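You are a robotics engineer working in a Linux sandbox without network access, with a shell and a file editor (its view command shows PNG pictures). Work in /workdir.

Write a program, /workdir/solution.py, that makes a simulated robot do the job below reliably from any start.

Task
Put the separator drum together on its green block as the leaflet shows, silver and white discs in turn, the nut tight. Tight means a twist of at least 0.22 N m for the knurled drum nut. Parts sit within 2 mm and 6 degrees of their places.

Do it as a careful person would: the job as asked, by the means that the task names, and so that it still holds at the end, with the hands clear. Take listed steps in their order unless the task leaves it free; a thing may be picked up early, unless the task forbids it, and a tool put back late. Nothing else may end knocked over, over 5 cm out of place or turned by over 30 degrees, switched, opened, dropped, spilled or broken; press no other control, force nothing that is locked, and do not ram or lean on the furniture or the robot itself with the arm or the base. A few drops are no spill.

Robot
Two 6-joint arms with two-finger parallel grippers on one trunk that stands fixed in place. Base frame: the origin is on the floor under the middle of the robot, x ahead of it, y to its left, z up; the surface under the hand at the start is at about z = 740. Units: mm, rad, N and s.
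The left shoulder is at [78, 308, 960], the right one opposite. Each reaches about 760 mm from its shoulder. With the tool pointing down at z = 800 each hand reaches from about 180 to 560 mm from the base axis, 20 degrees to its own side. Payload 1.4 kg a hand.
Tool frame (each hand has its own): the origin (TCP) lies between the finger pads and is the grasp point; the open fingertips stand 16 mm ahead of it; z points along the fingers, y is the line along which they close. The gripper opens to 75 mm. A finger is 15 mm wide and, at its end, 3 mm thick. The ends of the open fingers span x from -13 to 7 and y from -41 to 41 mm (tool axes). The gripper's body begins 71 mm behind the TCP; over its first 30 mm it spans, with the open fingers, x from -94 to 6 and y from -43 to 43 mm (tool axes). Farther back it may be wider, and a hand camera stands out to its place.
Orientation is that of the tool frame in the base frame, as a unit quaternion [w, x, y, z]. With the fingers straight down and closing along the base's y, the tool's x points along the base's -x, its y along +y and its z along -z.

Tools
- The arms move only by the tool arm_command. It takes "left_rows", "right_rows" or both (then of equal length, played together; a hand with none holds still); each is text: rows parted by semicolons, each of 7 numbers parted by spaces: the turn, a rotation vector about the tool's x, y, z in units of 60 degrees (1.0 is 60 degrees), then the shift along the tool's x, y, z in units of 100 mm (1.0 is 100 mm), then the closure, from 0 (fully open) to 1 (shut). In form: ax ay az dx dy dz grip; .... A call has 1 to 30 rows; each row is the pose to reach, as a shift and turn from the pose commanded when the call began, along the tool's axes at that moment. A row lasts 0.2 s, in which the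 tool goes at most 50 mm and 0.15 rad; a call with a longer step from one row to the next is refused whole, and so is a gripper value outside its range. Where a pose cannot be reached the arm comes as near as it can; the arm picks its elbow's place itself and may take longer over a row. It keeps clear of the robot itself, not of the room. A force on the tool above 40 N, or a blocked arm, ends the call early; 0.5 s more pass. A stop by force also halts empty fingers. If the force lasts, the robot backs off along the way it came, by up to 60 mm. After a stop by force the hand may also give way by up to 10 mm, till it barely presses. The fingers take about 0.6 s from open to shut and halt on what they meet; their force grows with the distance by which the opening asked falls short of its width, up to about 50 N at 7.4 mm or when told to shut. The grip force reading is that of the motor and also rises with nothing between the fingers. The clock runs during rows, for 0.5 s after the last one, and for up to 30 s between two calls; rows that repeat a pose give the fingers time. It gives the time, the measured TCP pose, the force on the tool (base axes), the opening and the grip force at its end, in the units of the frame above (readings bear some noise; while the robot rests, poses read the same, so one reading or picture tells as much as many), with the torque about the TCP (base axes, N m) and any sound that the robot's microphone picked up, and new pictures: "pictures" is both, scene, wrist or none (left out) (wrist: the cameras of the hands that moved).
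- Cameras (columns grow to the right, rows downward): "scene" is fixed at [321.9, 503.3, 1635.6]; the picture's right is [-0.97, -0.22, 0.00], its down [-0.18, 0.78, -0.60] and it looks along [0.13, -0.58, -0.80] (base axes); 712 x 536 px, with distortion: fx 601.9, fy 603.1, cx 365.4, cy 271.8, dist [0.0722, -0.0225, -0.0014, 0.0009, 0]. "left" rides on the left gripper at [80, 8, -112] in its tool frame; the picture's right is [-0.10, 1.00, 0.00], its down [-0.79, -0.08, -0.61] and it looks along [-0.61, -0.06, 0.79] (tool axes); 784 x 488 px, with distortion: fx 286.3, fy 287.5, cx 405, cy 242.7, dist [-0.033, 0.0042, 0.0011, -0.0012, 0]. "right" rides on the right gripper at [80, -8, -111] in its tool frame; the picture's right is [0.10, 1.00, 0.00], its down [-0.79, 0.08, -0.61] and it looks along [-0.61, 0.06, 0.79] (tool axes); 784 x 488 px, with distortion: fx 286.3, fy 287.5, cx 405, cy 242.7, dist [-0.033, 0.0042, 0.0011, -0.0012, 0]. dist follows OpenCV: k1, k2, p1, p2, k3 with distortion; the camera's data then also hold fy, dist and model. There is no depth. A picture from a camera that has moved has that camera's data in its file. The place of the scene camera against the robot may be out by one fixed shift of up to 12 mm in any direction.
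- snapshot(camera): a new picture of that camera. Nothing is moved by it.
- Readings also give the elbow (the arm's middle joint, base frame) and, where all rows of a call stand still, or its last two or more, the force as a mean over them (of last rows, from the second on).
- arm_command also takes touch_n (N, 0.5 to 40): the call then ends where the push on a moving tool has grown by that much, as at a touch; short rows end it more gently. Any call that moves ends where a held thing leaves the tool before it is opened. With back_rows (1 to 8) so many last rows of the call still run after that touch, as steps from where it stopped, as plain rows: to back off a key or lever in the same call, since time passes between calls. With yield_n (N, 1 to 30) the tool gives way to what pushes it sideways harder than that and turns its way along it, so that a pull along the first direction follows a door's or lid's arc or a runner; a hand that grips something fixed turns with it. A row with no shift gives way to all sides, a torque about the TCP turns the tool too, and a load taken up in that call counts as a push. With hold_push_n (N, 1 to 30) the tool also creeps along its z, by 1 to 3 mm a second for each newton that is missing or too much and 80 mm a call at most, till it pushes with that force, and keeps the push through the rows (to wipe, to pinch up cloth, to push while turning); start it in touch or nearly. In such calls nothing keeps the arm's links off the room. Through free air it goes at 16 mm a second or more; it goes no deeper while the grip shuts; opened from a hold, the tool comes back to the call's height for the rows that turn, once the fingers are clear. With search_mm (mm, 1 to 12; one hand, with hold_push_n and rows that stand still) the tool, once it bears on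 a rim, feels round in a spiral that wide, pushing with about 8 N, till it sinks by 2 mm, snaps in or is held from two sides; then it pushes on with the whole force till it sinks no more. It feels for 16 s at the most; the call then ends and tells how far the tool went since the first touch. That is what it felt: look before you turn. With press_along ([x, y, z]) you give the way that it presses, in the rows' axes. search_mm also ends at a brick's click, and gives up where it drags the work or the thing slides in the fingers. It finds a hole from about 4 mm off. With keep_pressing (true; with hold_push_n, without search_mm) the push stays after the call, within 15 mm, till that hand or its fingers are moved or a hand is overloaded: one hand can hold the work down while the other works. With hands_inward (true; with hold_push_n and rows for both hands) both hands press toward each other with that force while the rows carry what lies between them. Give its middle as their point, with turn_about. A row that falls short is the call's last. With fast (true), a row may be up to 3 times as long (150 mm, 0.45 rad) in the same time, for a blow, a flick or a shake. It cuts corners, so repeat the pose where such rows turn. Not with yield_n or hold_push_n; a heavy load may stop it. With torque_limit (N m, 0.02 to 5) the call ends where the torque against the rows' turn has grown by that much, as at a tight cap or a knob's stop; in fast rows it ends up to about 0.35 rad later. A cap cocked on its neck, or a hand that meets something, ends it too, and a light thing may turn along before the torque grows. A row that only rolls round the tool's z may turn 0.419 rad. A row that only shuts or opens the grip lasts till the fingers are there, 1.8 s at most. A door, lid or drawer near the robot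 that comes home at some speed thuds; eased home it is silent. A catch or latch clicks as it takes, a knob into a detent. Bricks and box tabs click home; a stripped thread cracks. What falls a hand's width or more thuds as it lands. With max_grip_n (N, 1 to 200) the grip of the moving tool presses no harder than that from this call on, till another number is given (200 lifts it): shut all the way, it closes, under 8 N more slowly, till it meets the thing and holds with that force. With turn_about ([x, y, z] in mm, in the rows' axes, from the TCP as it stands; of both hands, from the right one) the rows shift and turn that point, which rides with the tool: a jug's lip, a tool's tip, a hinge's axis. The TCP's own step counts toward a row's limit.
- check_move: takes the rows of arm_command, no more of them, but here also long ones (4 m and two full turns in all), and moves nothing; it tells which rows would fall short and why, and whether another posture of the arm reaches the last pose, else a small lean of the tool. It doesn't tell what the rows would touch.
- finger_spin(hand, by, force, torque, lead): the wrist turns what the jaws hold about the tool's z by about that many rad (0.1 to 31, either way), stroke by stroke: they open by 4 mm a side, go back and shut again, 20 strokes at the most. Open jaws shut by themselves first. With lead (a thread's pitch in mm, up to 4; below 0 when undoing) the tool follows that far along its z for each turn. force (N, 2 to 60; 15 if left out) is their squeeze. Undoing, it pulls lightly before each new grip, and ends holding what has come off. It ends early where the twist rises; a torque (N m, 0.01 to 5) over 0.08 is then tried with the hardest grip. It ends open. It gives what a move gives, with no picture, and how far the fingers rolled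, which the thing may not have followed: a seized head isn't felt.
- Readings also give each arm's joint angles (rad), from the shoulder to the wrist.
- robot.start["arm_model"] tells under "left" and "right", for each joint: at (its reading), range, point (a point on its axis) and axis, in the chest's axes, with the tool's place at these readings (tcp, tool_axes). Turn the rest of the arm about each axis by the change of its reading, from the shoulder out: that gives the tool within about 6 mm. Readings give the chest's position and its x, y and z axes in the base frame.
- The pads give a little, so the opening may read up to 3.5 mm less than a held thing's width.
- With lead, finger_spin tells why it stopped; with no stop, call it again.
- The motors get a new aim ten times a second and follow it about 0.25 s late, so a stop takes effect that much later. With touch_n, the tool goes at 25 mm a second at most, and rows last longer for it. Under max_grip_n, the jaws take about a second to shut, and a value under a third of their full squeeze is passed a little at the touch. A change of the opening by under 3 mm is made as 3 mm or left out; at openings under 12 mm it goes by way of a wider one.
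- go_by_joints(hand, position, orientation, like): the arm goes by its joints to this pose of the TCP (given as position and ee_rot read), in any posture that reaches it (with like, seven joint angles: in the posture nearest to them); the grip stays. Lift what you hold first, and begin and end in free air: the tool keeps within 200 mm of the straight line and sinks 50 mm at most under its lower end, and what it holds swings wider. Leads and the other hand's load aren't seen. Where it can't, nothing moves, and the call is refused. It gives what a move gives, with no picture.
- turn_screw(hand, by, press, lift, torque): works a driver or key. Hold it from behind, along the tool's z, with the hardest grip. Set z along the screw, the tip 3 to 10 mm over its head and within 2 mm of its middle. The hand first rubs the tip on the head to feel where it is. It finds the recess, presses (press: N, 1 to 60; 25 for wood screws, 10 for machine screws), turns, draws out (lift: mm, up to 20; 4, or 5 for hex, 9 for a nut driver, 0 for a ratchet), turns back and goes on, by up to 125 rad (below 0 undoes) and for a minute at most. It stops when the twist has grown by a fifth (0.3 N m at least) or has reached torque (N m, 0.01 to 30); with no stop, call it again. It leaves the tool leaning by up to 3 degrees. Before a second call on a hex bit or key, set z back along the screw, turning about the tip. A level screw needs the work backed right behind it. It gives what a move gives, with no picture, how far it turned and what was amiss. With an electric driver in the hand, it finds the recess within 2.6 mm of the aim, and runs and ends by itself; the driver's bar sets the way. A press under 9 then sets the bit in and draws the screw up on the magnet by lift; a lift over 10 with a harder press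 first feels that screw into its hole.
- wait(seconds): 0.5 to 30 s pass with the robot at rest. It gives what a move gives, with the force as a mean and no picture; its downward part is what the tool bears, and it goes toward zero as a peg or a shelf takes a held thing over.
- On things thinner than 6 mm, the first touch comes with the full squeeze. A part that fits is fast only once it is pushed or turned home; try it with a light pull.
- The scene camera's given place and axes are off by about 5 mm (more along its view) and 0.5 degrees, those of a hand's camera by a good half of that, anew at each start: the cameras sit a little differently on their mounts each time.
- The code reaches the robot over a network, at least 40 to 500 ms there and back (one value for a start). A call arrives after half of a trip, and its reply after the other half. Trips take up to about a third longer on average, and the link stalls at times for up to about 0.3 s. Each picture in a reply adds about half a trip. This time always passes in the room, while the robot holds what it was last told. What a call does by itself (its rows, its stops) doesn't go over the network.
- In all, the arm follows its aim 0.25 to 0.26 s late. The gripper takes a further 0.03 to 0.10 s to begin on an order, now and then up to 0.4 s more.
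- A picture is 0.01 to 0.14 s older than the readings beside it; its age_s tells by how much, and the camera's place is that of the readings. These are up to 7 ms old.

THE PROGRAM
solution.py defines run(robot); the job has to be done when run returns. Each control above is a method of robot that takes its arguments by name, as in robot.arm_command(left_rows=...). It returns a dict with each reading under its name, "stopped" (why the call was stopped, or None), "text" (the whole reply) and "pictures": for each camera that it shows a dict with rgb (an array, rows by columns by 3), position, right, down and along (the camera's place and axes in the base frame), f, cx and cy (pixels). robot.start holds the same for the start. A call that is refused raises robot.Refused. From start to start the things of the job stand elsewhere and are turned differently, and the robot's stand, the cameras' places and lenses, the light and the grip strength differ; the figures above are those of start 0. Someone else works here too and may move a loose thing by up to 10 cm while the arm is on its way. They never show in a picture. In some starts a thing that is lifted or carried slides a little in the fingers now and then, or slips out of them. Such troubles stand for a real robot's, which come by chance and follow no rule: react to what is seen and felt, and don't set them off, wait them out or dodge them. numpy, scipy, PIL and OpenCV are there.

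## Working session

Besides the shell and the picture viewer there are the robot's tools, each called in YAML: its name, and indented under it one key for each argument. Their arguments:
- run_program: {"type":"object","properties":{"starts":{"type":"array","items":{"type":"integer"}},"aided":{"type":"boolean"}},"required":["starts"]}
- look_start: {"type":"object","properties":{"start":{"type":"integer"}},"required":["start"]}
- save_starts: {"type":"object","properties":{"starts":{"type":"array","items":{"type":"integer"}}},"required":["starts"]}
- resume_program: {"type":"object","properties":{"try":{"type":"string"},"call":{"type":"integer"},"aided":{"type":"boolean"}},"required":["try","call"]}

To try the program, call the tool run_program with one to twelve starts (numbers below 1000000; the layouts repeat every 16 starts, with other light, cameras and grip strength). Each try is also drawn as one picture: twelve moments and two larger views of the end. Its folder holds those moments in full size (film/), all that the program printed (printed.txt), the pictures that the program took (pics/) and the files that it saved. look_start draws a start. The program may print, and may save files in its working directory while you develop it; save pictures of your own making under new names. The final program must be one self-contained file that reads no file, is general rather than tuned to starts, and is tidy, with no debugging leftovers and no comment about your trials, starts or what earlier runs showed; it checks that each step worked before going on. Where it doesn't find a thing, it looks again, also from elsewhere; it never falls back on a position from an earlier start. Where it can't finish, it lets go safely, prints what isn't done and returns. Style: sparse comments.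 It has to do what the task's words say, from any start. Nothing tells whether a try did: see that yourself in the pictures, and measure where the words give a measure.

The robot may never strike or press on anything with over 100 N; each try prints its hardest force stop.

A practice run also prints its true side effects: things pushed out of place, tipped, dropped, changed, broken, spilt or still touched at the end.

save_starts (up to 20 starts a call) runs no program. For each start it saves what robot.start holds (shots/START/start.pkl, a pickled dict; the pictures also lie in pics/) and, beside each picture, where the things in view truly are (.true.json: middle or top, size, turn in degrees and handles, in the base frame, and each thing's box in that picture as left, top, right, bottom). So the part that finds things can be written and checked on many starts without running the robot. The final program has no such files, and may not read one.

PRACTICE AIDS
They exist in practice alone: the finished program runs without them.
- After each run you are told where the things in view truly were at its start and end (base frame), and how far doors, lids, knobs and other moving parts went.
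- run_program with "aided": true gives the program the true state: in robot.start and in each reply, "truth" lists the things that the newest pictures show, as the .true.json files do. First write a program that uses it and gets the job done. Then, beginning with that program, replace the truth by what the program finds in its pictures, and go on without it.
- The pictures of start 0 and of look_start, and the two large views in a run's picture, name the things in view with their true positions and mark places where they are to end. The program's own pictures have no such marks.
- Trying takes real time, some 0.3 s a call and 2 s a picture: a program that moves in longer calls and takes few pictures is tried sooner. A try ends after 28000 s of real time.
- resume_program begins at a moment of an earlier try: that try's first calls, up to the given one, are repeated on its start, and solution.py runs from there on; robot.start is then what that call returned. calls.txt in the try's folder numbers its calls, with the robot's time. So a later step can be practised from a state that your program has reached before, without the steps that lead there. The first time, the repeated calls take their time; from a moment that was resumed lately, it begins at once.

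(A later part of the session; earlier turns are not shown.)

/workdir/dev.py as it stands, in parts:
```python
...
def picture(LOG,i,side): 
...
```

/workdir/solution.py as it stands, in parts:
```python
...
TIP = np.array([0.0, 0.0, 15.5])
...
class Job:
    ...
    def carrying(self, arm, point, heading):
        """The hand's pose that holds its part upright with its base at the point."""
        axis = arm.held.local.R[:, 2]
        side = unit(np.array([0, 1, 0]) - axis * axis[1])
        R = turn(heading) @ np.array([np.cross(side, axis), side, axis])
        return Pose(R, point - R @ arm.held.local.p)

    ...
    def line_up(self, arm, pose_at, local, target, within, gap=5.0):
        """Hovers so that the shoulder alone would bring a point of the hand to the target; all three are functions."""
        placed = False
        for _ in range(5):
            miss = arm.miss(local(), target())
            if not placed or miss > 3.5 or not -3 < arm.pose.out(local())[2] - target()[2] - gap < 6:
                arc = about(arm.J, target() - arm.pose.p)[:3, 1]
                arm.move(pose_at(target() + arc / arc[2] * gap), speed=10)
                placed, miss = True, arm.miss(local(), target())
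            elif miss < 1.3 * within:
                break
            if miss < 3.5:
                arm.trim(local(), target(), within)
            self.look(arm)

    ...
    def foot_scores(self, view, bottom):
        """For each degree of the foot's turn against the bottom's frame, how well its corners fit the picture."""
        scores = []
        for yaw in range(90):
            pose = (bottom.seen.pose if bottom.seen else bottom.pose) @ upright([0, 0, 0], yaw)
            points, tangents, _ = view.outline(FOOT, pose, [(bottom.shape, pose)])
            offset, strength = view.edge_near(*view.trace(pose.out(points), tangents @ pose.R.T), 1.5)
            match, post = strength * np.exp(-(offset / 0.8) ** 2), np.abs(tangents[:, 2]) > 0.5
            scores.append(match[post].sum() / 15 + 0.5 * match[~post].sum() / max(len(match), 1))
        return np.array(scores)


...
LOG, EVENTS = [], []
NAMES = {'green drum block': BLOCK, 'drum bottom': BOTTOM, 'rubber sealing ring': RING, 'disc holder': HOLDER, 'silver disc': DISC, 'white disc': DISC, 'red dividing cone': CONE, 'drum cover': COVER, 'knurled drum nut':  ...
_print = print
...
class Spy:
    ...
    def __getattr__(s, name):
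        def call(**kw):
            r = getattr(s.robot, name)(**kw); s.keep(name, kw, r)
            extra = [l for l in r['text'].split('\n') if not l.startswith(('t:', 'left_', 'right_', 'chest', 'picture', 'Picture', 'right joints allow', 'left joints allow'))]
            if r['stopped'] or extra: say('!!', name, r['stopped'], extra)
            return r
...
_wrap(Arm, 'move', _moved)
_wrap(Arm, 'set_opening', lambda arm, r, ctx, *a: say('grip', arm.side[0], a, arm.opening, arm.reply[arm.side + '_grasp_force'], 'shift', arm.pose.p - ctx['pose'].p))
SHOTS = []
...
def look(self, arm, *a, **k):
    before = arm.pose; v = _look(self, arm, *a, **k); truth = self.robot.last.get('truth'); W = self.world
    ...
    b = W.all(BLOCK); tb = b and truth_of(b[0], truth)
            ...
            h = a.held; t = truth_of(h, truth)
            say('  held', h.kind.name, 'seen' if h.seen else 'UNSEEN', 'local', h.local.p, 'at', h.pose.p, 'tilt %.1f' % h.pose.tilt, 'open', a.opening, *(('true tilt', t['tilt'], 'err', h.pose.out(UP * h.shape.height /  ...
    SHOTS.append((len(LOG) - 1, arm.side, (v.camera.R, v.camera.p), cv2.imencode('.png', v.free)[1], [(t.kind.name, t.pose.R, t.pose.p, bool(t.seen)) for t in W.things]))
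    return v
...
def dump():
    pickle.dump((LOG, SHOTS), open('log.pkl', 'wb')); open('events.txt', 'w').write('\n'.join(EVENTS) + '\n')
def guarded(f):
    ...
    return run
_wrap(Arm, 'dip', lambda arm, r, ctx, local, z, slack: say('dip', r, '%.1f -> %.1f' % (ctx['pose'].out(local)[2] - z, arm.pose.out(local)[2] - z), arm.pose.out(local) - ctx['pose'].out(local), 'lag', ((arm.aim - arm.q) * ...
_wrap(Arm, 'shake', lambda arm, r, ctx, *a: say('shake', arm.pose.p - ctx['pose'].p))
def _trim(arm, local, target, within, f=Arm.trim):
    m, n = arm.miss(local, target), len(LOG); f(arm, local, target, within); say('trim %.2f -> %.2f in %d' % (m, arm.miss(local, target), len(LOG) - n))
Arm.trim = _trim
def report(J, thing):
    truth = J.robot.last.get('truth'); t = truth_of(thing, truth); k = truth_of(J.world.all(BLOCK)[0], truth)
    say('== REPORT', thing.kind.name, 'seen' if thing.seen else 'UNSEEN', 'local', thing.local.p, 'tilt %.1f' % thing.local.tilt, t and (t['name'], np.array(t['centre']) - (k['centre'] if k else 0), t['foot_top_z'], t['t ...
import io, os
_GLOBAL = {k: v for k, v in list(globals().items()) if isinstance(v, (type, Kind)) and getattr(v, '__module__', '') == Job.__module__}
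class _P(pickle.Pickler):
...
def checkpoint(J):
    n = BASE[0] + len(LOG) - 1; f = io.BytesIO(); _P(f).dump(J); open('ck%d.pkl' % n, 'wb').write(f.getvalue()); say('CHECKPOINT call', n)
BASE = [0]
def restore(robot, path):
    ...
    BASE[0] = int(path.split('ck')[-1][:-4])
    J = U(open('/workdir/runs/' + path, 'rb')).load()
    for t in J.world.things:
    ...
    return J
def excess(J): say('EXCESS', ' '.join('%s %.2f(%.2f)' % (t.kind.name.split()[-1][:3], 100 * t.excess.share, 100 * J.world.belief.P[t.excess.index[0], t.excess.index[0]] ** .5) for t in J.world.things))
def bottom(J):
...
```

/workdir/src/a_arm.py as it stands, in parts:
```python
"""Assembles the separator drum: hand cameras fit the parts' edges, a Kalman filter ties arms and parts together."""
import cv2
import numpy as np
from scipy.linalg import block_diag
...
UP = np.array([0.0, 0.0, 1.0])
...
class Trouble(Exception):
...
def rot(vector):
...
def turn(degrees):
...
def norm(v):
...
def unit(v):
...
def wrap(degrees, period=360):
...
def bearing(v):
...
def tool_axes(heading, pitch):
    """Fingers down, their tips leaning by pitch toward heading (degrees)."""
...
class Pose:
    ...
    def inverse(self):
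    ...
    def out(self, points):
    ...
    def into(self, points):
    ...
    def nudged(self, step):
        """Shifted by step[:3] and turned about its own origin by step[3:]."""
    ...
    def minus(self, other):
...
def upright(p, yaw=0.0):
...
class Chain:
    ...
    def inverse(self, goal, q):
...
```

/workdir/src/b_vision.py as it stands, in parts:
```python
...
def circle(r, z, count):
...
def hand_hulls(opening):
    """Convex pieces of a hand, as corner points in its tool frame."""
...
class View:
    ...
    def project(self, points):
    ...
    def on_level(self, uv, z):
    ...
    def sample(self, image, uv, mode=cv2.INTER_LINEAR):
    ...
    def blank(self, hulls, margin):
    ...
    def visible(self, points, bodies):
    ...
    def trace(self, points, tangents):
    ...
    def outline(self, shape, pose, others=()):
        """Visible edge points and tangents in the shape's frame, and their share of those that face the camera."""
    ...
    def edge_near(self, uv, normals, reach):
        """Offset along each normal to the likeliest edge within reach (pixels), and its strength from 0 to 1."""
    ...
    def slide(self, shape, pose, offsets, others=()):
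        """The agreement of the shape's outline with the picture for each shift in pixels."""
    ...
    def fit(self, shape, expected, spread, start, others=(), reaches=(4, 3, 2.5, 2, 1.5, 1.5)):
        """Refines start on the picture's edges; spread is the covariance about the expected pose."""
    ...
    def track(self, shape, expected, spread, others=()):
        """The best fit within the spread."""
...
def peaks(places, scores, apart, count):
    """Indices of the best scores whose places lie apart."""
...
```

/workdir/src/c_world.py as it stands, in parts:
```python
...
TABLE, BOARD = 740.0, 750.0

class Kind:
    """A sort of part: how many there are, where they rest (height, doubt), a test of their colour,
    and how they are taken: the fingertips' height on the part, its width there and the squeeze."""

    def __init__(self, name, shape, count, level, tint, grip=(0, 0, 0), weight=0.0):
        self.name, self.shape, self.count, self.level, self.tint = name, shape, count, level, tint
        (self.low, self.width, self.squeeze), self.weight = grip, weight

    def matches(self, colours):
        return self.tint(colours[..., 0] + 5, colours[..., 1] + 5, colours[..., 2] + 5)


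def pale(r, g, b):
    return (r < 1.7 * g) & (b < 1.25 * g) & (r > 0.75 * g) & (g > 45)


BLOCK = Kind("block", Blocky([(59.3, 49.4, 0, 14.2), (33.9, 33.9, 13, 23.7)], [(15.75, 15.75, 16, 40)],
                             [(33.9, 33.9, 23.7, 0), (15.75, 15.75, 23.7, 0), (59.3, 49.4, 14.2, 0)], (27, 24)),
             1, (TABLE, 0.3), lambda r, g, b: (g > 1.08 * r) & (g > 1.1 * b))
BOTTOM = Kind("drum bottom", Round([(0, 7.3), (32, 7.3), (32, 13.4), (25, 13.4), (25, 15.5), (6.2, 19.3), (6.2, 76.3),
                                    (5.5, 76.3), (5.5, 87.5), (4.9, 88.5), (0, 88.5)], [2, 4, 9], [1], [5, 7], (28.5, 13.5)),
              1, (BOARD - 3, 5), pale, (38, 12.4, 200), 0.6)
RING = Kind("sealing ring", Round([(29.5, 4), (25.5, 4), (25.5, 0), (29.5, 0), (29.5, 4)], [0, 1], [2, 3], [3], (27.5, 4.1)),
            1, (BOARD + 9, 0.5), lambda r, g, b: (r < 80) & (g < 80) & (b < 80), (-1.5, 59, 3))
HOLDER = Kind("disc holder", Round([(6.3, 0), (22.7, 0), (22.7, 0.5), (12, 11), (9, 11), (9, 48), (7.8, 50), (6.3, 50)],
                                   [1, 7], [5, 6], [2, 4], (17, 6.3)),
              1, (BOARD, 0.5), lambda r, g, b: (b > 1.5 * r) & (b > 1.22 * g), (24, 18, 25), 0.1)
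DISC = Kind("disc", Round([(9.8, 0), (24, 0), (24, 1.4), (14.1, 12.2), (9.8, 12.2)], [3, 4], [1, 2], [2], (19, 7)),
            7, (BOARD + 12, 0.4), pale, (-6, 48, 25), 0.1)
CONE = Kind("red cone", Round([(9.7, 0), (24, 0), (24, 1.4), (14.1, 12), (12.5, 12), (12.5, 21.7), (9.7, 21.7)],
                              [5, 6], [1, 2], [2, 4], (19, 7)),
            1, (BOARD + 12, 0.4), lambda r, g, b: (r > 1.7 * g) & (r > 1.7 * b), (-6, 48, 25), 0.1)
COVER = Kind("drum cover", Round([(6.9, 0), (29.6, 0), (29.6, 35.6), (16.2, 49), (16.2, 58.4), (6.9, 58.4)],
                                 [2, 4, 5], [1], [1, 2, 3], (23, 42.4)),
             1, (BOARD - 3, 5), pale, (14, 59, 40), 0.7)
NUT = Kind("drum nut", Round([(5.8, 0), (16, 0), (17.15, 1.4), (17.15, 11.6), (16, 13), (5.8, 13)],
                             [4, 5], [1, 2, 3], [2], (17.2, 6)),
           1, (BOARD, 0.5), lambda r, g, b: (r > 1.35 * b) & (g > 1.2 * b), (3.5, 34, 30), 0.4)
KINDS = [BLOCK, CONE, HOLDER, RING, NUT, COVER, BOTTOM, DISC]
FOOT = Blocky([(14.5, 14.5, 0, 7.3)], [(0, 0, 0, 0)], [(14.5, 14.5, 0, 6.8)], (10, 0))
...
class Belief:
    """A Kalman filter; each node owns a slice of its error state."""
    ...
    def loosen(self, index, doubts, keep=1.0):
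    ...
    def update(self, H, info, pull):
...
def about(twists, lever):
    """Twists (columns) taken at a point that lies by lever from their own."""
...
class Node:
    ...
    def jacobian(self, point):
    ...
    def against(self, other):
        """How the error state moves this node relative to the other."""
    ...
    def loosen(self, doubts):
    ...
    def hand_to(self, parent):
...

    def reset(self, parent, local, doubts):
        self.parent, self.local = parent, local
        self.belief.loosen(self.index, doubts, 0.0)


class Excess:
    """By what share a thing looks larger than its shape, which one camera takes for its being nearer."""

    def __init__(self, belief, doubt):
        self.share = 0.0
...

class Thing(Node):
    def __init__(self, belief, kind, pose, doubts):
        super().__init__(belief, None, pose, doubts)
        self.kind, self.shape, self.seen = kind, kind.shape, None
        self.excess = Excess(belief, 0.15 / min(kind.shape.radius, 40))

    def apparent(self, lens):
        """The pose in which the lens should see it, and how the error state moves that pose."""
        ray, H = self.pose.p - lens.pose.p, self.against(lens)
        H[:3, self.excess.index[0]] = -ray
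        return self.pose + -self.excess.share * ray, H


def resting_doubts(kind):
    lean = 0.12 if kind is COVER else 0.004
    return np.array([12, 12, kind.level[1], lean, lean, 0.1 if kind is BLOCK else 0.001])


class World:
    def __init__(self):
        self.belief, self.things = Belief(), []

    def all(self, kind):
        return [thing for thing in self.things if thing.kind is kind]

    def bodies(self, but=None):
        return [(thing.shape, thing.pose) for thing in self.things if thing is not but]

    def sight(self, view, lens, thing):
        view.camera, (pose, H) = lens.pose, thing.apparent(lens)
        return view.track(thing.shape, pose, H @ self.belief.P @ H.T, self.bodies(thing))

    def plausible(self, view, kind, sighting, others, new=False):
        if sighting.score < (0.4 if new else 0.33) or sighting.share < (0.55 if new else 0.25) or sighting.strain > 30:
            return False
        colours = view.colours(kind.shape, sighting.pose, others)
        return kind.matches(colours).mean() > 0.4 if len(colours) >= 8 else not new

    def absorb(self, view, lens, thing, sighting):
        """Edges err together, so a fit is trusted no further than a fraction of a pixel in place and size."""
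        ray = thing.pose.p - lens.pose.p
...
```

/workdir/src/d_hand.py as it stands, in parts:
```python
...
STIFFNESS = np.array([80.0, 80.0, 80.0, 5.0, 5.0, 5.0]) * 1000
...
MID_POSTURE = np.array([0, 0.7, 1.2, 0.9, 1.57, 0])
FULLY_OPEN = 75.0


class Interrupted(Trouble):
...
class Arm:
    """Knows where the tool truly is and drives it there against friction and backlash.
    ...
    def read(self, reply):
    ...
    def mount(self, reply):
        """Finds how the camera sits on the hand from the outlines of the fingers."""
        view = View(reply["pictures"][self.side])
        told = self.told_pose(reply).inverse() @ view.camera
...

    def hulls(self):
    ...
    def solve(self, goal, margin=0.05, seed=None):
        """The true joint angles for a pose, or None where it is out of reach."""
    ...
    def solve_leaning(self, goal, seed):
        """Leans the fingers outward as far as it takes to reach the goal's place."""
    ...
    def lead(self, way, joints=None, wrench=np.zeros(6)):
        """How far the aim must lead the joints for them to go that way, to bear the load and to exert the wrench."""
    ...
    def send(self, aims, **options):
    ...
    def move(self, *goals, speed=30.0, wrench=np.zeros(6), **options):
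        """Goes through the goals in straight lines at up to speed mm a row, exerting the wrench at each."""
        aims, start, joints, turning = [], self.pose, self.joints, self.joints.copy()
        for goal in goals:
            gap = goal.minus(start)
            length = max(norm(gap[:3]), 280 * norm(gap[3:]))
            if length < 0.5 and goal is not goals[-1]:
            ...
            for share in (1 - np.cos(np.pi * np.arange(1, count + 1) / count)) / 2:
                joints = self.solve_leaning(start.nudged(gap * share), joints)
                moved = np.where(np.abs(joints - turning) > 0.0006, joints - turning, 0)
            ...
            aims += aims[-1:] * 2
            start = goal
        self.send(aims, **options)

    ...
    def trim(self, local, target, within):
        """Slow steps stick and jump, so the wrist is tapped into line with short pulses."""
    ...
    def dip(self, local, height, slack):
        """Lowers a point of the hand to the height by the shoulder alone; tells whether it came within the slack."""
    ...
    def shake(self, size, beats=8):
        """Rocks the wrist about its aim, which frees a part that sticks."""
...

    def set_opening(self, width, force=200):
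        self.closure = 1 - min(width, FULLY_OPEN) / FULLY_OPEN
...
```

View /workdir/v/a.png

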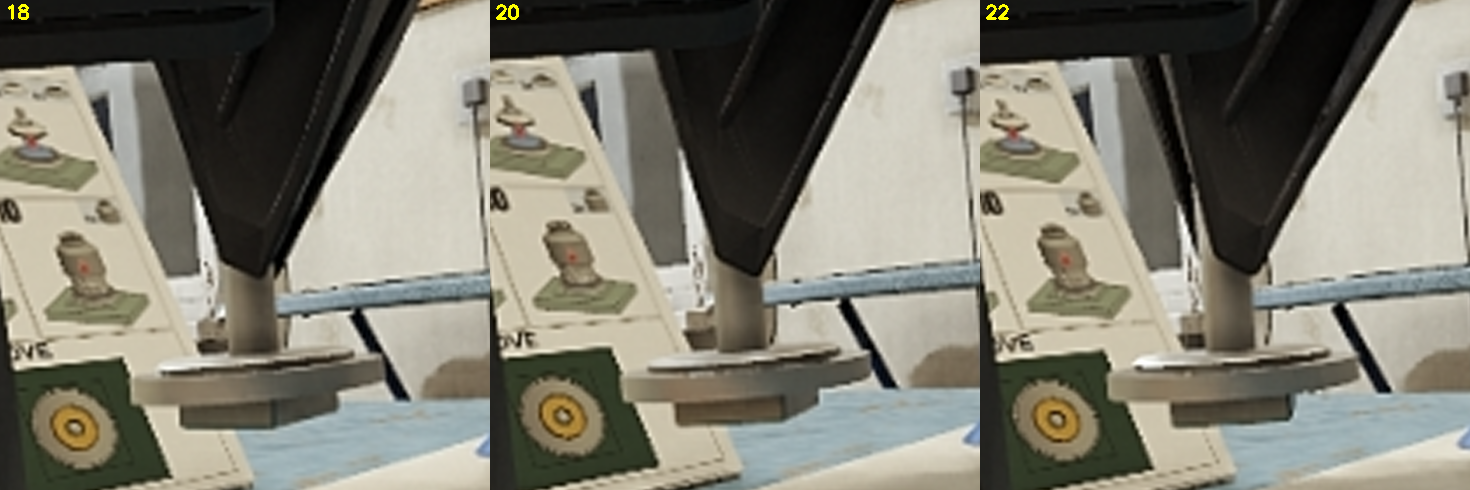

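```bash
cd /workdir && mkdir -p old && cp -r src old/src_ctx3 && python3 - <<'E'
import re
p='src/c_world.py'; s=open(p).read()
a=s.index('class Kind:'); b=s.index('def pale')
s=s[:a]+'''class Kind:
    """A sort of part: how many there are, where they rest (height, doubt) and a test of their colour."""

    def __init__(self, name, shape, count, level, tint, weight=0.0):
        self.name, self.shape, self.count, self.level, self.tint, self.weight = name, shape, count, level, tint, weight

    def matches(self, colours):
        return self.tint(colours[..., 0] + 5, colours[..., 1] + 5, colours[..., 2] + 5)


'''+s[b:]
for g in ['(38, 12.4, 200), ',', (-1.5, 59, 3)','(24, 18, 25), ','(-6, 48, 25), ','(14, 59, 40), ','(3.5, 34, 30), ']: 
    assert g in s; s=s.replace(g,'')
s=s.replace('''    def reset(self, parent, local, doubts):
        self.parent, self.local = parent, local
        self.belief.loosen(self.index, doubts, 0.0)
''','''    def reset(self, parent, local, doubts):
        self.parent, self.local = parent, local
        self.belief.loosen(self.index, doubts, 0.0)

    def pin(self, local, doubts):
        """Takes it as known that the node lies at this pose on its parent."""
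        info = np.diag(1 / np.square(doubts))
        self.belief.update(np.eye(len(self.belief.P))[self.index], info, info @ local.minus(self.local))
''')
a=s.index('class Thing(Node):')
s=s[:a]+'''class Thing(Node):
    def __init__(self, belief, kind):
        super().__init__(belief, None, upright([0, 0, 0]), np.zeros(6))
        self.kind, self.shape, self.name = kind, kind.shape, kind.name
        self.excess = Excess(belief, 0.15 / min(kind.shape.radius, 40))
        self.found, self.seen, self.home, self.streaks = False, None, None, []

    @property
    def fitted(self):
        return isinstance(self.parent, Thing)

    @property
    def root(self):
        return self.parent.root if self.fitted else self

    @property
    def slip(self):
        """How far it may have gone unnoticed: in the fingers, or pushed where it stands."""
        if self.parent and not self.fitted:
            return np.array([4, 0.5, 4, 0.04, 0.2, 0.04])
        if self.kind is BLOCK:
            return np.array([5, 5, 0, 0, 0, 0.1])
        return np.array([2, 2, 2, 0.05, 0.05, 0] if self.fitted else [5, 5, 5, 0.1, 0.1, 0])

    def apparent(self, lens):
        """The pose in which the lens should see it, and how the error state moves that pose."""
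        ray, H = self.pose.p - lens.pose.p, self.against(lens)
        H[:3, self.excess.index[0]] = -ray
        return self.pose + -self.excess.share * ray, H


def streakiness(view, pose, bodies):
    """How unevenly a disc's flank shines round its axis: bright metal does, white plastic does not."""
    points = pose.out(np.array([circle(r, 27.7 - 1.09 * r, 72)[0] for r in (16.5, 18, 19.5, 21)]))
    normals = unit(unit(points - pose.out(UP * 7)) + pose.R[:, 2])
    clear = view.visible(points.reshape(-1, 3), bodies).reshape(4, -1) & (np.sum(unit(view.camera.p - points) * normals, -1) > 0.35)
    clear &= np.roll(clear, 3, 1) & np.roll(clear, -3, 1)
    shine = np.log(view.sample(view.smooth, view.project(points)).mean(axis=2) + 10)
    ripple = np.abs(shine - (np.roll(shine, 3, 1) + np.roll(shine, -3, 1)) / 2)
    return [ripple[clear].mean()] if clear.sum() >= 40 else []


class World:
    def __init__(self):
        self.belief = Belief()
        self.parts = {kind: [Thing(self.belief, kind) for _ in range(kind.count)] for kind in KINDS}

    @property
    def things(self):
        return [thing for parts in self.parts.values() for thing in parts if thing.root.found]

    def missing(self, kind):
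        return [thing for thing in self.parts[kind] if not thing.found]

    def forget(self, thing):
        thing.parent, thing.local, thing.found, thing.streaks = None, thing.pose, False, []

    def riders(self, thing):
        return [other for parts in self.parts.values() for other in parts if other.root is thing and other is not thing]

    def bodies(self, but=None):
        return [(thing.shape, thing.pose) for thing in self.things if thing is not but]

    def sight(self, view, lens, thing, doubts=np.zeros(6)):
        """The thing's best fit within what is believed and these further doubts, if it is a likely one."""
        view.camera, (pose, H), others = lens.pose, thing.apparent(lens), self.bodies(thing)
        own = H[:, thing.index] * doubts
        sighting = view.track(thing.shape, pose, H @ self.belief.P @ H.T + own @ own.T, others)
        return sighting if self.plausible(view, thing.kind, sighting, others) else None

    def plausible(self, view, kind, sighting, others, new=False):
        if sighting.score < (0.4 if new else 0.33) or sighting.share < (0.55 if new else 0.25) or sighting.strain > 25:
            return False
        colours = view.colours(kind.shape, sighting.pose, others)
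        if not new and (len(colours) < 8 or sighting.score > 0.55):
            return True
        return len(colours) >= 8 and kind.matches(colours).mean() > 0.4

    def absorb(self, view, lens, thing, sighting):
        """Edges err together, so a fit is trusted no further than a fraction of a pixel in place and size."""
        if thing.kind is DISC and not thing.fitted:
            thing.streaks += streakiness(view, sighting.pose, self.bodies())
        ray = thing.pose.p - lens.pose.p
        pixel = norm(ray) / view.focal[0]
        depth = 0.25 * pixel / min(thing.shape.radius, 35) * ray
        floor = block_diag((0.15 * pixel) ** 2 * np.eye(3) + np.outer(depth, depth), 0.004 ** 2 * np.eye(3))
        damp = np.linalg.inv(np.eye(6) + sighting.info @ floor)
        self.belief.update(thing.apparent(lens)[1], damp @ sighting.info, damp @ sighting.pull)
        thing.seen, view.camera = sighting, lens.pose

    def observe(self, view, lens, focus):
        """Fits the things that the view shows, the plainest first; those in focus are also sought nearby."""
        def plainness(thing):
            share = view.outline(thing.shape, thing.pose, self.bodies(thing))[2]
            return (share > 0.25) * share * min(thing.shape.radius, 40) / norm(thing.pose.p - lens.pose.p)

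        for thing in self.things:
            thing.seen = None
        for size, thing in sorted(((plainness(thing), thing) for thing in self.things), key=lambda pair: -pair[0]):
            if size < 0.04:
                break
            sighting = self.sight(view, lens, thing)
            if thing in focus:
                astray = self.sight(view, lens, thing, thing.slip)
                if astray and astray.score > (sighting.score + 0.06 if sighting else 0.4):
                    thing.loosen(thing.slip)
                    sighting = astray
            if sighting:
                self.absorb(view, lens, thing, sighting)

    def candidates(self, view, kind, level):
        """Poses on the level where the picture looks most like the kind, found tile by tile."""
        shape, lift = kind.shape, UP * kind.shape.height / 3
        tinted = cv2.blur((kind.matches(view.smooth) * view.free).astype(np.float32), (41, 41))
        tiles = np.mgrid[12:view.free.shape[1]:24, 12:view.free.shape[0]:24].reshape(2, -1).T
        offsets = np.mgrid[-12:13:2, -12:13:2].reshape(2, -1).T
        poses, scores = [], []
        for tile, p in zip(tiles, view.on_level(tiles, level + lift[2]) - lift):
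            if tinted[tile[1], tile[0]] < (0.1 if kind is BLOCK else 0.02) or norm(p - view.camera.p) > 480:
                continue
            for yaw in range(0, 180, 6) if kind is BLOCK else [0]:
                if 200 < p[0] < 720 and abs(p[1]) < 620:
                    score = view.slide(shape, upright(p, yaw), offsets)
                    poses.append(upright(view.on_level(tile + offsets[score.argmax()], level + lift[2])[0] - lift, yaw))
                    scores.append(score.max())
        places = np.array([pose.p for pose in poses])
        return [poses[i] for i in peaks(places, np.array(scores), 12, 4 + 2 * kind.count) if scores[i] > 0.12]

    def discover(self, view, lens, kind, anywhere):
        """Finds the missing things of a kind that the view shows, on their usual level or anywhere."""
        level, doubt = (BOARD, 10) if anywhere and kind is not BLOCK else kind.level
        lean = 0.12 if doubt > 1 and (anywhere or kind is COVER) else 0.004
        doubts = np.array([12, 12, doubt, lean, lean, 0.1 if kind is BLOCK else 0.001])
        view.camera, first = lens.pose, self.missing(kind)[0]
        load = [(rider.shape, first.pose.inverse() @ rider.pose) for rider in self.riders(first)]
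        found = []
        for pose in self.candidates(view, kind, level):
            H, others = lens.jacobian(pose.p), self.bodies() + [(shape, pose @ local) for shape, local in load]
            spread = np.diag(doubts ** 2) + H @ self.belief.P @ H.T
            sighting = view.fit(kind.shape, pose, spread, pose, others, (6, 5, 4, 3, 3, 2, 2, 1.5, 1.5))
            if self.plausible(view, kind, sighting, others, new=not load):
                found.append((sighting.score, view.camera.inverse() @ sighting.pose, pose.yaw))
        for (_, seen, yaw) in sorted(found, key=lambda entry: -entry[0]):
            view.camera = lens.pose
            ray = view.camera.R @ seen.p
            p = view.camera.p + ray * (level - view.camera.p[2]) / ray[2]
            if not self.missing(kind) or any(norm((p - thing.pose.p)[:2]) < 0.6 * (kind.shape.radius + thing.shape.radius)
                                             for thing in self.things if thing.pose.p[2] < level + 40):
                continue
            thing = self.missing(kind)[0]
            thing.reset(None, upright(p, yaw), doubts)
            thing.found, (pose, H) = True, thing.apparent(lens)
            sighting = view.fit(kind.shape, pose, H @ self.belief.P @ H.T, view.camera @ seen, self.bodies(thing), (3, 2, 1.5, 1.5))
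            thing.found = self.plausible(view, kind, sighting, self.bodies(thing), new=not load)
            if thing.found:
                self.absorb(view, lens, thing, sighting)
'''
open(p,'w').write(s)

p='src/d_hand.py'; s=open(p).read()
s=s.replace('FULLY_OPEN = 75.0\n','FULLY_OPEN = 75.0\nTIP = np.array([0.0, 0.0, 15.5])\n')
s=s.replace('''        aims, start, joints, turning = [], self.pose, self.joints, self.joints.copy()
        for goal in goals:
            gap = goal.minus(start)
''','''        tip = upright(TIP)
        aims, start, joints, turning = [], self.pose @ tip, self.joints, self.joints.copy()
        for goal in goals:
            gap = (goal @ tip).minus(start)
''').replace('self.solve_leaning(start.nudged(gap * share), joints)','self.solve_leaning(start.nudged(gap * share) @ tip.inverse(), joints)').replace('            start = goal\n','            start = goal @ tip\n')
s=s.replace('''    def set_opening(self''','''    def twist(self):
        """The torque that the wrist's roll exerts beyond its friction, in N m."""
        return abs((self.aim - self.q - self.lead(self.way))[5]) * STIFFNESS[5] / 1000

    def set_opening(self''')
open(p,'w').write(s)
E
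cat > src/e_job.py <<'E'


# ---------------------------------------------------------------- handling

# low: the fingertips' height on the part; aside: their distance from its axis; gape: the opening on the way there
Grip = namedtuple("Grip", "low aside width gape squeeze pitches")
PITCHES = (20, 15, 25, 30, 35, 40, 45)
GRIPS = {BOTTOM: Grip(38, 0, 12.4, 55, 200, PITCHES[3:]), RING: Grip(2.3, 27.5, 4, 16, 20, PITCHES[2:]),
         HOLDER: Grip(24, 0, 18, 55, 25, PITCHES), DISC: Grip(-6, 0, 48, 70, 25, PITCHES),
         CONE: Grip(-6, 0, 48, 70, 25, PITCHES), COVER: Grip(14, 0, 59, 75, 40, PITCHES),
         NUT: Grip(3.5, 0, 34, 56, 30, PITCHES)}
CLEAR = 868.0
CORNER = TIP + [6.5, 0, 0]
STATIONS = [("right", 400, -270, 20), ("left", 400, 230, 20), ("right", 420, -80, 20), ("left", 420, 60, 20),
            ("right", 480, -170, 25), ("right", 340, -400, 15), ("left", 340, 380, 15), ("right", 480, -370, 25),
            ("left", 480, 330, 25), ("right", 300, -170, 5), ("left", 300, 130, 5)]


def hand_at(point, heading, pitch, local=TIP):
    """The hand's pose with a point of its own, the middle between its fingertips, at the point."""
    R = tool_axes(heading, pitch)
    return Pose(R, point - R @ local)


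def grasp_pose(kind, pose, heading, pitch, rise=0.0):
    """The hand's pose on a part at the pose, or by rise over it."""
    grip, lean = GRIPS[kind], rot(np.cross(UP, pose.R[:, 2]))
    return Pose(lean, pose.p) @ hand_at(turn(heading) @ [0, -grip.aside, grip.low + rise], heading, pitch)


def carrying(arm, point, heading):
    """The hand's pose that holds its part upright with its base at the point."""
    axis = arm.held.local.R[:, 2]
    side = unit(np.array([0, 1, 0]) - axis * axis[1])
    R = turn(heading) @ np.array([np.cross(side, axis), side, axis])
    return Pose(R, point - R @ arm.held.local.p)


def raised(arm):
    """The hand's pose, lifted till it and its part pass over everything."""
    return arm.pose + UP * headroom(arm, arm.pose)


def headroom(arm, pose):
    lowest = pose.out(TIP)[2] - 3
    return max(0, CLEAR - (min(lowest, (pose @ arm.held.local).p[2]) if arm.held else lowest))


def hand_points(opening):
    camera = np.array([(x, y, z) for x in (64, 96) for y in (-24, 0, 24) for z in (-96, -128)], float)
    body = np.array([(x, y, -71) for x in (6, -44, -94) for y in (-46, -15, 15, 46)], float)
    return np.vstack([*hand_hulls(opening)[:-1], camera, body])


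def cheapest(options, effort):
    """Of options (cost, ...), the one for which cost and effort add up to least, or None."""
    best, least = None, np.inf
    for cost, *option in sorted(options, key=lambda option: option[0]):
        if cost < least and (cost := cost + effort(*option)) < least:
            best, least = option, cost
    return best


class Hands:
    """Looks for parts, takes them and brings them onto a base."""

    def __init__(self, robot):
        self.world = World()
        self.arms = {side: Arm(robot, side, self.world.belief) for side in ("right", "left")}

    def other(self, arm):
        return self.arms["left" if arm.side == "right" else "right"]

    def look(self, arm, *focus):
        arm.send([arm.aim], pictures="wrist")
        self.other(arm).read(arm.reply)
        self.check_grips()
        held = [each.held for each in self.arms.values() if each.held]
        for thing in self.world.things:
            if not thing.fitted:
                thing.loosen([0.15, 0.05, 0.15, 0.003, 0.008, 0.003] if thing in held else [0.1, 0.1, 0, 0, 0, 0.001])
        self.world.belief.loosen(arm.index[12:18], np.full(6, 0.0005))
        view = arm.view(arm.reply["pictures"][arm.side])
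        view.blank(self.other(arm).hulls(), 5)
        self.world.observe(view, arm.lens, [*held, *focus])
        return view

    def check_grips(self):
        for arm in self.arms.values():
            if arm.held and arm.opening < 0.4 * GRIPS[arm.held.kind].width:
                part, arm.held = arm.held, None
                self.world.forget(part)
                raise Trouble(f"the {part.name} is not in the fingers")

    def confirm(self, arm, thing):
        """Looks at a thing, and gives up its place if neither it nor what it stands on or bears is there."""
        root = thing.root
        self.look(arm, thing, root)
        if not any(each.seen for each in [root, *self.world.riders(root)]):
            self.world.forget(root)
            raise Trouble(f"the {root.name} is not where it was")

    def viewpoints(self, thing):
        """Poses from which to look for a thing: round its last place first, then all over the table."""
        if thing.pose.p.any():
            for back, pitch in ((70, 20), (20, 10), (130, 25)):
                for arm in sorted(self.arms.values(), key=lambda arm: norm(thing.pose.p - arm.chain.points[0])):
                    heading = arm.heading(thing.pose.p)
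                    yield arm, hand_at(np.r_[thing.pose.p[:2], 880] - turn(heading) @ [back, 0, 0], heading, pitch)
        for side, x, y, pitch in STATIONS:
            place = np.array([x, y, 905.0])
            yield self.arms[side], hand_at(place, 0.5 * self.arms[side].heading(place), pitch)

    def find(self, kind):
        """Makes sure that all things of a kind are found."""
        for again in (False, True):
            for arm, pose in self.viewpoints((self.world.missing(kind) or self.world.parts[kind])[0]):
                if not self.world.missing(kind):
                    return
                if arm.held or arm.solve(pose) is None:
                    continue
                self.travel(arm, pose, FULLY_OPEN)
                view = self.look(arm)
                for each in filter(self.world.missing, KINDS):
                    self.world.discover(view, arm.lens, each, again or self.world.missing(each)[0].pose.p.any())
        if self.world.missing(kind):
            raise Trouble(f"a {kind.name} is nowhere to be seen")

    def park(self, arm):
        place = np.array([310, 390 if arm.side == "left" else -390, 930.0])
        if norm(arm.pose.out(TIP) - place) > 30:
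            arm.move(raised(arm), hand_at(place, arm.heading(place), 10), speed=40)

    def travel(self, arm, goal, opening=None, beside=False):
        """Goes up, across and down to the goal; the other hand makes way unless it is to stay beside."""
        other, way = self.other(arm), goal.p - arm.pose.p
        nearest = arm.pose.p + way * np.clip((other.pose.p - arm.pose.p) @ way / (way @ way + 1), 0, 1)
        if not beside and norm(other.pose.p - nearest) < 260:
            self.park(other)
        over = goal + UP * headroom(arm, goal)
        if opening and abs(opening - arm.opening) > 3:
            arm.move(raised(arm), speed=25)
            arm.set_opening(opening)
        arm.move(raised(arm), over, goal, speed=25 if arm.held else 40)

    def effort(self, arm, pose, opening, own=None):
        """What a pose costs in reach and nearness to things other than own and what that bears."""
        if any(arm.solve(pose + UP * rise, 0.08) is None for rise in (0, headroom(arm, pose))):
            return np.inf
        points, gap = pose.out(hand_points(opening)), 10.0
        for thing in self.world.things:
            if thing.root is not own and thing is not arm.held:
                local = thing.pose.into(points)
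                radius = np.where((thing.kind is BOTTOM) & (local[:, 2] > 30), 7, thing.shape.radius)
                gap = min(gap, np.maximum(norm(local[:, :2]) - radius, local[:, 2] - thing.shape.height).min())
        return 4 * (10 - gap) + norm(pose.p - arm.chain.points[0]) / 20

    def plan(self, things, onward):
        """One of the things, and the arm, heading and pitch to take it with; onward prices what follows."""
        def effort(thing, arm, heading, pitch):
            pose = grasp_pose(thing.kind, thing.pose, heading, pitch)
            cost = self.effort(arm, pose, grip.gape, thing.root)
            return cost + onward(arm, heading, pitch) if cost < np.inf else cost

        grip = GRIPS[things[0].kind]
        best = cheapest([(3 * rank + abs(swing) / 6, thing, arm, arm.heading(thing.pose.p) + swing, pitch)
                         for thing in things for arm in self.arms.values() for rank, pitch in enumerate(grip.pitches)
                         for swing in (0, 15, -15, 30, -30, 50, -50, 70, -70)], effort)
        if not best:
            raise Trouble(f"the {things[0].name} is out of reach")
        return best

    def approach(self, arm, thing, heading, pitch):
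        grip = GRIPS[thing.kind]
        self.travel(arm, grasp_pose(thing.kind, thing.pose, heading, pitch, max(thing.shape.height - grip.low + 14, 38)), grip.gape)
        self.confirm(arm, thing)
        arm.move(grasp_pose(thing.kind, thing.pose, heading, pitch, 12), speed=12)
        self.confirm(arm, thing)

    def take(self, arm, thing, heading, pitch):
        grip, goal = GRIPS[thing.kind], grasp_pose(thing.kind, thing.pose, heading, pitch)
        arm.move(goal, speed=6)
        arm.dip(TIP, goal.out(TIP)[2], 1.0 if thing.kind is RING else 2.5)
        arm.set_opening(0, grip.squeeze)
        thing.home, arm.held = thing.home if thing.fitted else (thing.pose.p, heading), thing
        thing.hand_to(arm)
        thing.local.p[1] = grip.aside
        thing.loosen([1, 1, 1, 0.03, 0.05, 0.03])
        self.check_grips()
        arm.move(arm.pose + UP * 30, speed=8)
        self.look(arm)

    def line_up(self, arm, pose_at, local, target, within, gap=5.0):
        """Hovers so that the shoulder alone would bring a point of the hand to the target; all three are functions."""
        placed = False
        for _ in range(5):
            miss = arm.miss(local(), target())
            if not placed or miss > 3.5 or not -3 < arm.pose.out(local())[2] - target()[2] - gap < 6:
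                arc = about(arm.J, target() - arm.pose.p)[:3, 1]
                arm.move(pose_at(target() + arc / arc[2] * gap), speed=10)
                placed, miss = True, arm.miss(local(), target())
            elif miss < 1.3 * within:
                break
            if miss < 3.5:
                arm.trim(local(), target(), within)
            self.look(arm)

    def enter(self, arm, base, heading, mouth, spot, within, depth=5.0):
        """Lines a point on the held part's axis up with a spot of the base and lowers it by depth past that."""
        part = arm.held
        self.line_up(arm, lambda point: carrying(arm, point - UP * mouth, heading),
                     lambda: part.local.out(UP * mouth), lambda: base.pose.out(spot), within)
        level = base.pose.out(spot)[2] - depth
        if not arm.dip(part.local.out(UP * mouth), level - 1, 2.5):
            arm.shake(0.04)
        if part.pose.out(UP * mouth)[2] > level + 1.5:
            part.loosen([1, 0.3, 1, 0.02, 0.05, 0.02])
            base.loosen([0.7, 0.7, 0.1, 0.01, 0.01, 0])
            raise Trouble(f"the {part.name} does not go on")

    def lower(self, arm, base, heading, height):
        """Lets the held part down the base's axis to the height, shaking it where it sticks."""
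        part, shaken = arm.held, 0
        while (left := base.pose.into(part.pose.p)[2] - height) > 2 and shaken < 3:
            step = min(left, 20)
            arm.move(carrying(arm, base.pose.out(UP * (height + left - step)), heading), speed=8)
            if base.pose.into(part.pose.p)[2] - height > max(2, left - 0.5 * step):
                arm.shake(0.04)
                shaken += 1

    def let_go(self, arm):
        part, arm.held = arm.held, None
        arm.set_opening(1.3 * GRIPS[part.kind].width + 4)
        return part

    def put_back(self, arm):
        part, (place, heading) = arm.held, arm.held.home
        self.travel(arm, carrying(arm, place + UP * 25, heading))
        self.look(arm)
        arm.move(carrying(arm, place, heading), speed=6)
        arm.dip(part.local.p, place[2], 1.0)
        self.let_go(arm).hand_to(None)
        part.loosen([1.5, 1.5, 1.5, 0.03, 0.03, 0.01])
        arm.move(raised(arm), speed=15)


# ---------------------------------------------------------------- the job

RIM, SOCKET, SPINDLE, TUBE, OVERHEAD = 23.7, 16.4, 88.5, 67.0, 112.0
SEATS = {BOTTOM: SOCKET, RING: 13.4, HOLDER: 16.6, DISC: 19.6, CONE: 47.6, COVER: 17.6, NUT: 75.6}
# the height of the bore that has to find a post, the top of that post, the aim's tolerance, the drop at the end
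MOUTHS = {HOLDER: (0, SPINDLE, 0.45, 0), DISC: (10, TUBE, 0.8, 6), CONE: (10, TUBE, 0.8, 6), COVER: (49, SPINDLE, 0.8, 1)}
COLOURS = ["silver", "white", "silver", "white", "silver", "white", "silver"]
DISC_STEP, THREAD, TIGHT = 4.0, 1.75, 0.3


def foot_scores(view, bottom):
    """For each degree of the foot's turn against the bottom's frame, how well its corners fit the picture."""
    scores = []
    for yaw in range(90):
        pose = (bottom.seen.pose if bottom.seen else bottom.pose) @ upright([0, 0, 0], yaw)
        points, tangents, _ = view.outline(FOOT, pose, [(bottom.shape, pose)])
        offset, strength = view.edge_near(*view.trace(pose.out(points), tangents @ pose.R.T), 1.5)
        match, post = strength * np.exp(-(offset / 0.8) ** 2), np.abs(tangents[:, 2]) > 0.5
        scores.append(match[post].sum() / 15 + 0.5 * match[~post].sum() / max(len(match), 1))
    return np.array(scores)


class Job(Hands):
    def __init__(self, robot):
        super().__init__(robot)
        self.block, self.bottom, self.ring, self.nut = (self.world.parts[kind][0] for kind in (BLOCK, BOTTOM, RING, NUT))
        self.foot_known, self.done = False, []

    def steps(self):
        discs = [(f"{colour} disc {i + 1}", self.fit_part, DISC, i) for i, colour in enumerate(COLOURS)]
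        return [("drum bottom", self.fit_bottom), ("sealing ring", self.fit_ring), ("disc holder", self.fit_part, HOLDER),
                *discs, ("red cone", self.fit_part, CONE), ("drum cover", self.fit_part, COVER),
                ("drum nut", self.start_nut), ("tightening", self.tighten_nut)]

    def assemble(self):
        for name, step, *details in self.steps():
            if name not in self.done:
                self.persist(step, details)
                self.done.append(name)

    def persist(self, step, details):
        """Each step takes up its work from wherever a trouble has left it."""
        for tries_left in reversed(range(8)):
            try:
                self.check_grips()
                self.find(BLOCK)
                return step(*details)
            except Trouble as trouble:
                print(f"{trouble}{'; trying again' if tries_left else ''}")
                if not tries_left:
                    raise

    def finish(self):
        for arm in self.arms.values():
            if arm.held:
                self.put_back(arm)
            self.park(arm)

    def stance(self, arm, pose_for, opening):
        """The best heading at the drum for the hand's pose, a function of it, and its cost."""
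        straight = arm.heading(self.block.pose.p)
        return min((self.effort(arm, pose_for(straight + swing), opening, self.block) + abs(swing) / 6, straight + swing)
                   for swing in (0, 20, -20))

    def fetch(self, kind, seat, choose=None, onward=None):
        """The arm that holds a part of the kind; one is taken if none does."""
        for arm in self.arms.values():
            if arm.held and arm.held.kind is kind:
                return arm

        @cache
        def at_drum(arm, pitch):
            return self.stance(arm, lambda heading: grasp_pose(kind, upright(seat), heading, pitch), GRIPS[kind].gape)[0]

        self.find(kind)
        choose = choose or (lambda: self.world.parts[kind])
        thing, arm, heading, pitch = self.plan(choose(), onward or (lambda arm, _, pitch: at_drum(arm, pitch)))
        self.approach(arm, thing, heading, pitch)
        if thing not in choose():
            raise Trouble(f"this {thing.name} has the other colour")
        self.take(arm, thing, heading, pitch)
        return arm

    def bring(self, arm, base, seat, hover):
        """Carries the held part over the base; returns the heading in which it is to go on."""
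        cost, heading = self.stance(arm, lambda heading: carrying(arm, base.pose.out(UP * seat), heading), arm.opening)
        if cost == np.inf:
            self.put_back(arm)
            raise Trouble("the drum is out of reach with this grip")
        self.travel(arm, carrying(arm, base.pose.out(UP * hover), heading))
        self.confirm(arm, base)
        return heading

    def release(self, arm, base, seat, doubts=(0.7, 0.7, 2, 0.02, 0.02, 0.001)):
        part = self.let_go(arm)
        part.reset(base, upright(UP * seat, part.pose.yaw - base.pose.yaw), doubts)
        self.bottom.loosen([0.4, 0.4, 0.05, 0.002, 0.002, 0])
        arm.move(raised(arm), speed=15)

    def check_seat(self, arm, part, seat, play):
        self.look(arm, part)
        if not part.seen or abs(part.local.p[2] - seat) > 1.9 or norm(part.local.p[:2]) > 2 + play or part.local.tilt > 4:
            raise Trouble(f"the {part.name} is not seated")
        part.pin(upright(UP * seat, part.local.yaw), [play, play, 0.3, 0.005, 0.005, 1])

    # -- the bottom

    def read_foot(self, arm, heading):
        """The square foot shows only from the side, so the other hand watches while the bottom is turned."""
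        watcher, bottom, place = self.other(arm), self.bottom, self.block.pose.p + UP * 85
        away = 1 if arm.side == "right" else -1
        arm.move(carrying(arm, place, heading))
        facing = watcher.heading(place)
        post = cheapest([(back / 5 + abs(swing), hand_at(place + turn(facing + swing) @ [-back, 0, 3], facing + swing, 48))
                         for back in (105, 125, 150, 180) for swing in (0, -15 * away)],
                        lambda pose: self.effort(watcher, pose, FULLY_OPEN))
        if not post:
            raise Trouble("the foot cannot be seen")
        self.travel(watcher, post[0], FULLY_OPEN, beside=True)
        scores = np.zeros(90)
        for count, swing in enumerate((0, 15, 30, 22, 7, -8, -16)):
            if swing:
                arm.move(carrying(arm, place, heading + away * swing))
            scores += foot_scores(self.look(watcher), bottom)
            rivals = np.abs(wrap(np.arange(90) - scores.argmax(), 90)) > 8
            if count >= 2 and scores.max() > scores[rivals].max() + 0.45:
                break
        bottom.local = bottom.local @ upright([0, 0, 0], scores.argmax())
        self.foot_known = True
        self.park(watcher)

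    def fit_bottom(self):
        block, bottom = self.block, self.bottom
        self.foot_known &= bottom.found

        def squared(arm, heading, pose_for):
            """The heading, nearest to straight, that turns the foot square to the socket, and its cost."""
            straight = arm.heading(block.pose.p)
            swing = wrap(heading + block.pose.yaw - bottom.pose.yaw - straight, 90)
            return min((self.effort(arm, pose_for(straight + s), 12, block) + abs(s) / 6, straight + s)
                       for s in (swing, swing - 90 * np.sign(swing)))

        def onward(arm, heading, pitch):
            def pose_for(heading):
                return grasp_pose(BOTTOM, upright(block.pose.out(UP * SOCKET)), heading, pitch)
            if self.foot_known:
                return squared(arm, heading, pose_for)[0]
            costs = [self.effort(arm, pose_for(arm.heading(block.pose.p) + swing), 12, block) for swing in (0, 45, -45)]
            return costs[0] + 10 * np.isinf(costs).sum()

        arm = self.fetch(BOTTOM, block.pose.out(UP * SOCKET), onward=onward)
        heading = self.bring(arm, block, SOCKET, 85)
        if not self.foot_known:
            self.read_foot(arm, heading)
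        cost, heading = squared(arm, bearing(arm.pose.R[:, 1]) - 90, lambda h: carrying(arm, block.pose.out(UP * SOCKET), h))
        if cost == np.inf:
            self.put_back(arm)
            raise Trouble("the foot cannot be turned square with this grip")
        arm.move(carrying(arm, block.pose.out(UP * 50), heading))
        self.confirm(arm, block)
        self.foot_known = False
        self.enter(arm, block, heading, 0, UP * RIM, 0.45, 4)
        self.lower(arm, block, heading, SOCKET - 1)
        self.release(arm, block, SOCKET)
        self.check_seat(arm, bottom, SOCKET, 0.8)

    # -- the ring

    def fit_ring(self):
        """The ring is held by its wall and let go a little off the middle, to be nudged home from that side."""
        ring, bottom = self.ring, self.bottom
        if not ring.fitted:
            arm = self.fetch(RING, bottom.pose.out(UP * SEATS[RING]))
            heading = self.bring(arm, bottom, SEATS[RING], OVERHEAD)
            aside = turn(heading) @ [0, -1.5, 0] @ bottom.pose.R
            arm.move(carrying(arm, bottom.pose.out(aside + UP * 36), heading), speed=12)
            self.look(arm, bottom)
            height = 17.5 + max(0, ring.pose.p[2] - arm.pose.out(CORNER)[2])
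            self.enter(arm, bottom, heading, 0, aside + UP * height, 0.5, 0)
            self.release(arm, bottom, 14.5, [1.5, 1.5, 1, 0.04, 0.04, 0.001])
            self.look(arm, ring)
        self.centre_ring(0.8)

    def centre_ring(self, within):
        ring = self.ring
        for _ in range(4):
            if norm(ring.local.p[:2]) < within:
                break
            self.nudge_ring()
            within = 1.2
        if norm(ring.local.p[:2]) > 1.7 or ring.local.p[2] > SEATS[RING] + 1.7:
            raise Trouble("the sealing ring is not seated")
        ring.pin(upright(UP * SEATS[RING], ring.local.yaw), [0.5, 0.5, 0.3, 0.005, 0.005, 1])

    def nudge_ring(self):
        """Straddles the drum off centre and closes, so that one finger pushes the ring's proud side in."""
        ring, bottom = self.ring, self.bottom
        proud = unit((ring.pose.p - bottom.pose.p) * [1, 1, 0])

        def target(heading):
            side = turn(heading) @ [0, 1, 0]
            return bottom.pose.out(UP * 14.8) - 3.5 * side * np.sign(side @ proud) - turn(heading) @ [3, 0, 0]

        options = [(abs(swing) / 4 + abs(pitch - 30) + abs(wrap(heading + 90 - bearing(proud), 180)), arm, heading, pitch)
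                   for arm in self.arms.values() for pitch in (30, 35, 40, 45) for swing in range(-45, 46, 5)
                   for heading in [arm.heading(bottom.pose.p) + swing] if pitch > 30 or not self.nut.fitted]
        best = cheapest(options, lambda arm, heading, pitch: self.effort(
            arm, hand_at(target(heading), heading, pitch, CORNER), FULLY_OPEN, self.block))
        if not best:
            raise Trouble("the sealing ring is out of reach")
        arm, heading, pitch = best
        self.travel(arm, hand_at(target(heading) + UP * 60, heading, pitch, CORNER), FULLY_OPEN)
        self.confirm(arm, bottom)
        self.line_up(arm, lambda point: hand_at(point, heading, pitch, CORNER), lambda: CORNER, lambda: target(heading), 0.8, 7)
        arm.dip(CORNER, target(heading)[2], 0.6)
        arm.set_opening(64)
        arm.set_opening(FULLY_OPEN)
        ring.reset(bottom, upright(UP * 14), [1.5, 1.5, 1, 0.03, 0.03, 0.001])
        bottom.loosen([0.7, 0.7, 0.1, 0.003, 0.003, 0])
        self.look(arm, ring)
        arm.move(raised(arm), speed=15)
        self.look(arm, ring)

    # -- the stack

    def discs(self, index):
        """The loose discs of the colour that comes at this place in the stack."""
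        loose = [disc for disc in self.world.parts[DISC] if not disc.fitted]
        loose.sort(key=lambda disc: np.median(disc.streaks or [0.03]))
        whites = COLOURS[index:].count("white")
        return loose[:whites] if COLOURS[index] == "white" else loose[whites:]

    def fit_part(self, kind, index=0):
        bottom, seat, (mouth, post, within, drop) = self.bottom, SEATS[kind] + DISC_STEP * index, MOUTHS[kind]
        arm = self.fetch(kind, bottom.pose.out(UP * seat), (lambda: self.discs(index)) if kind is DISC else None)
        part, heading = arm.held, self.bring(arm, bottom, seat, OVERHEAD)
        if post - mouth < SPINDLE:
            self.lower(arm, bottom, heading, post - mouth + 14)
            self.look(arm, bottom)
        self.enter(arm, bottom, heading, mouth, UP * post, within)
        self.lower(arm, bottom, heading, seat + drop)
        self.release(arm, bottom, seat)
        self.check_seat(arm, part, seat, 0.5)

    # -- the nut

    def start_nut(self):
        """The nut is let go just over the spindle, so that it finds the thread without jarring the drum."""
        nut, bottom = self.nut, self.bottom
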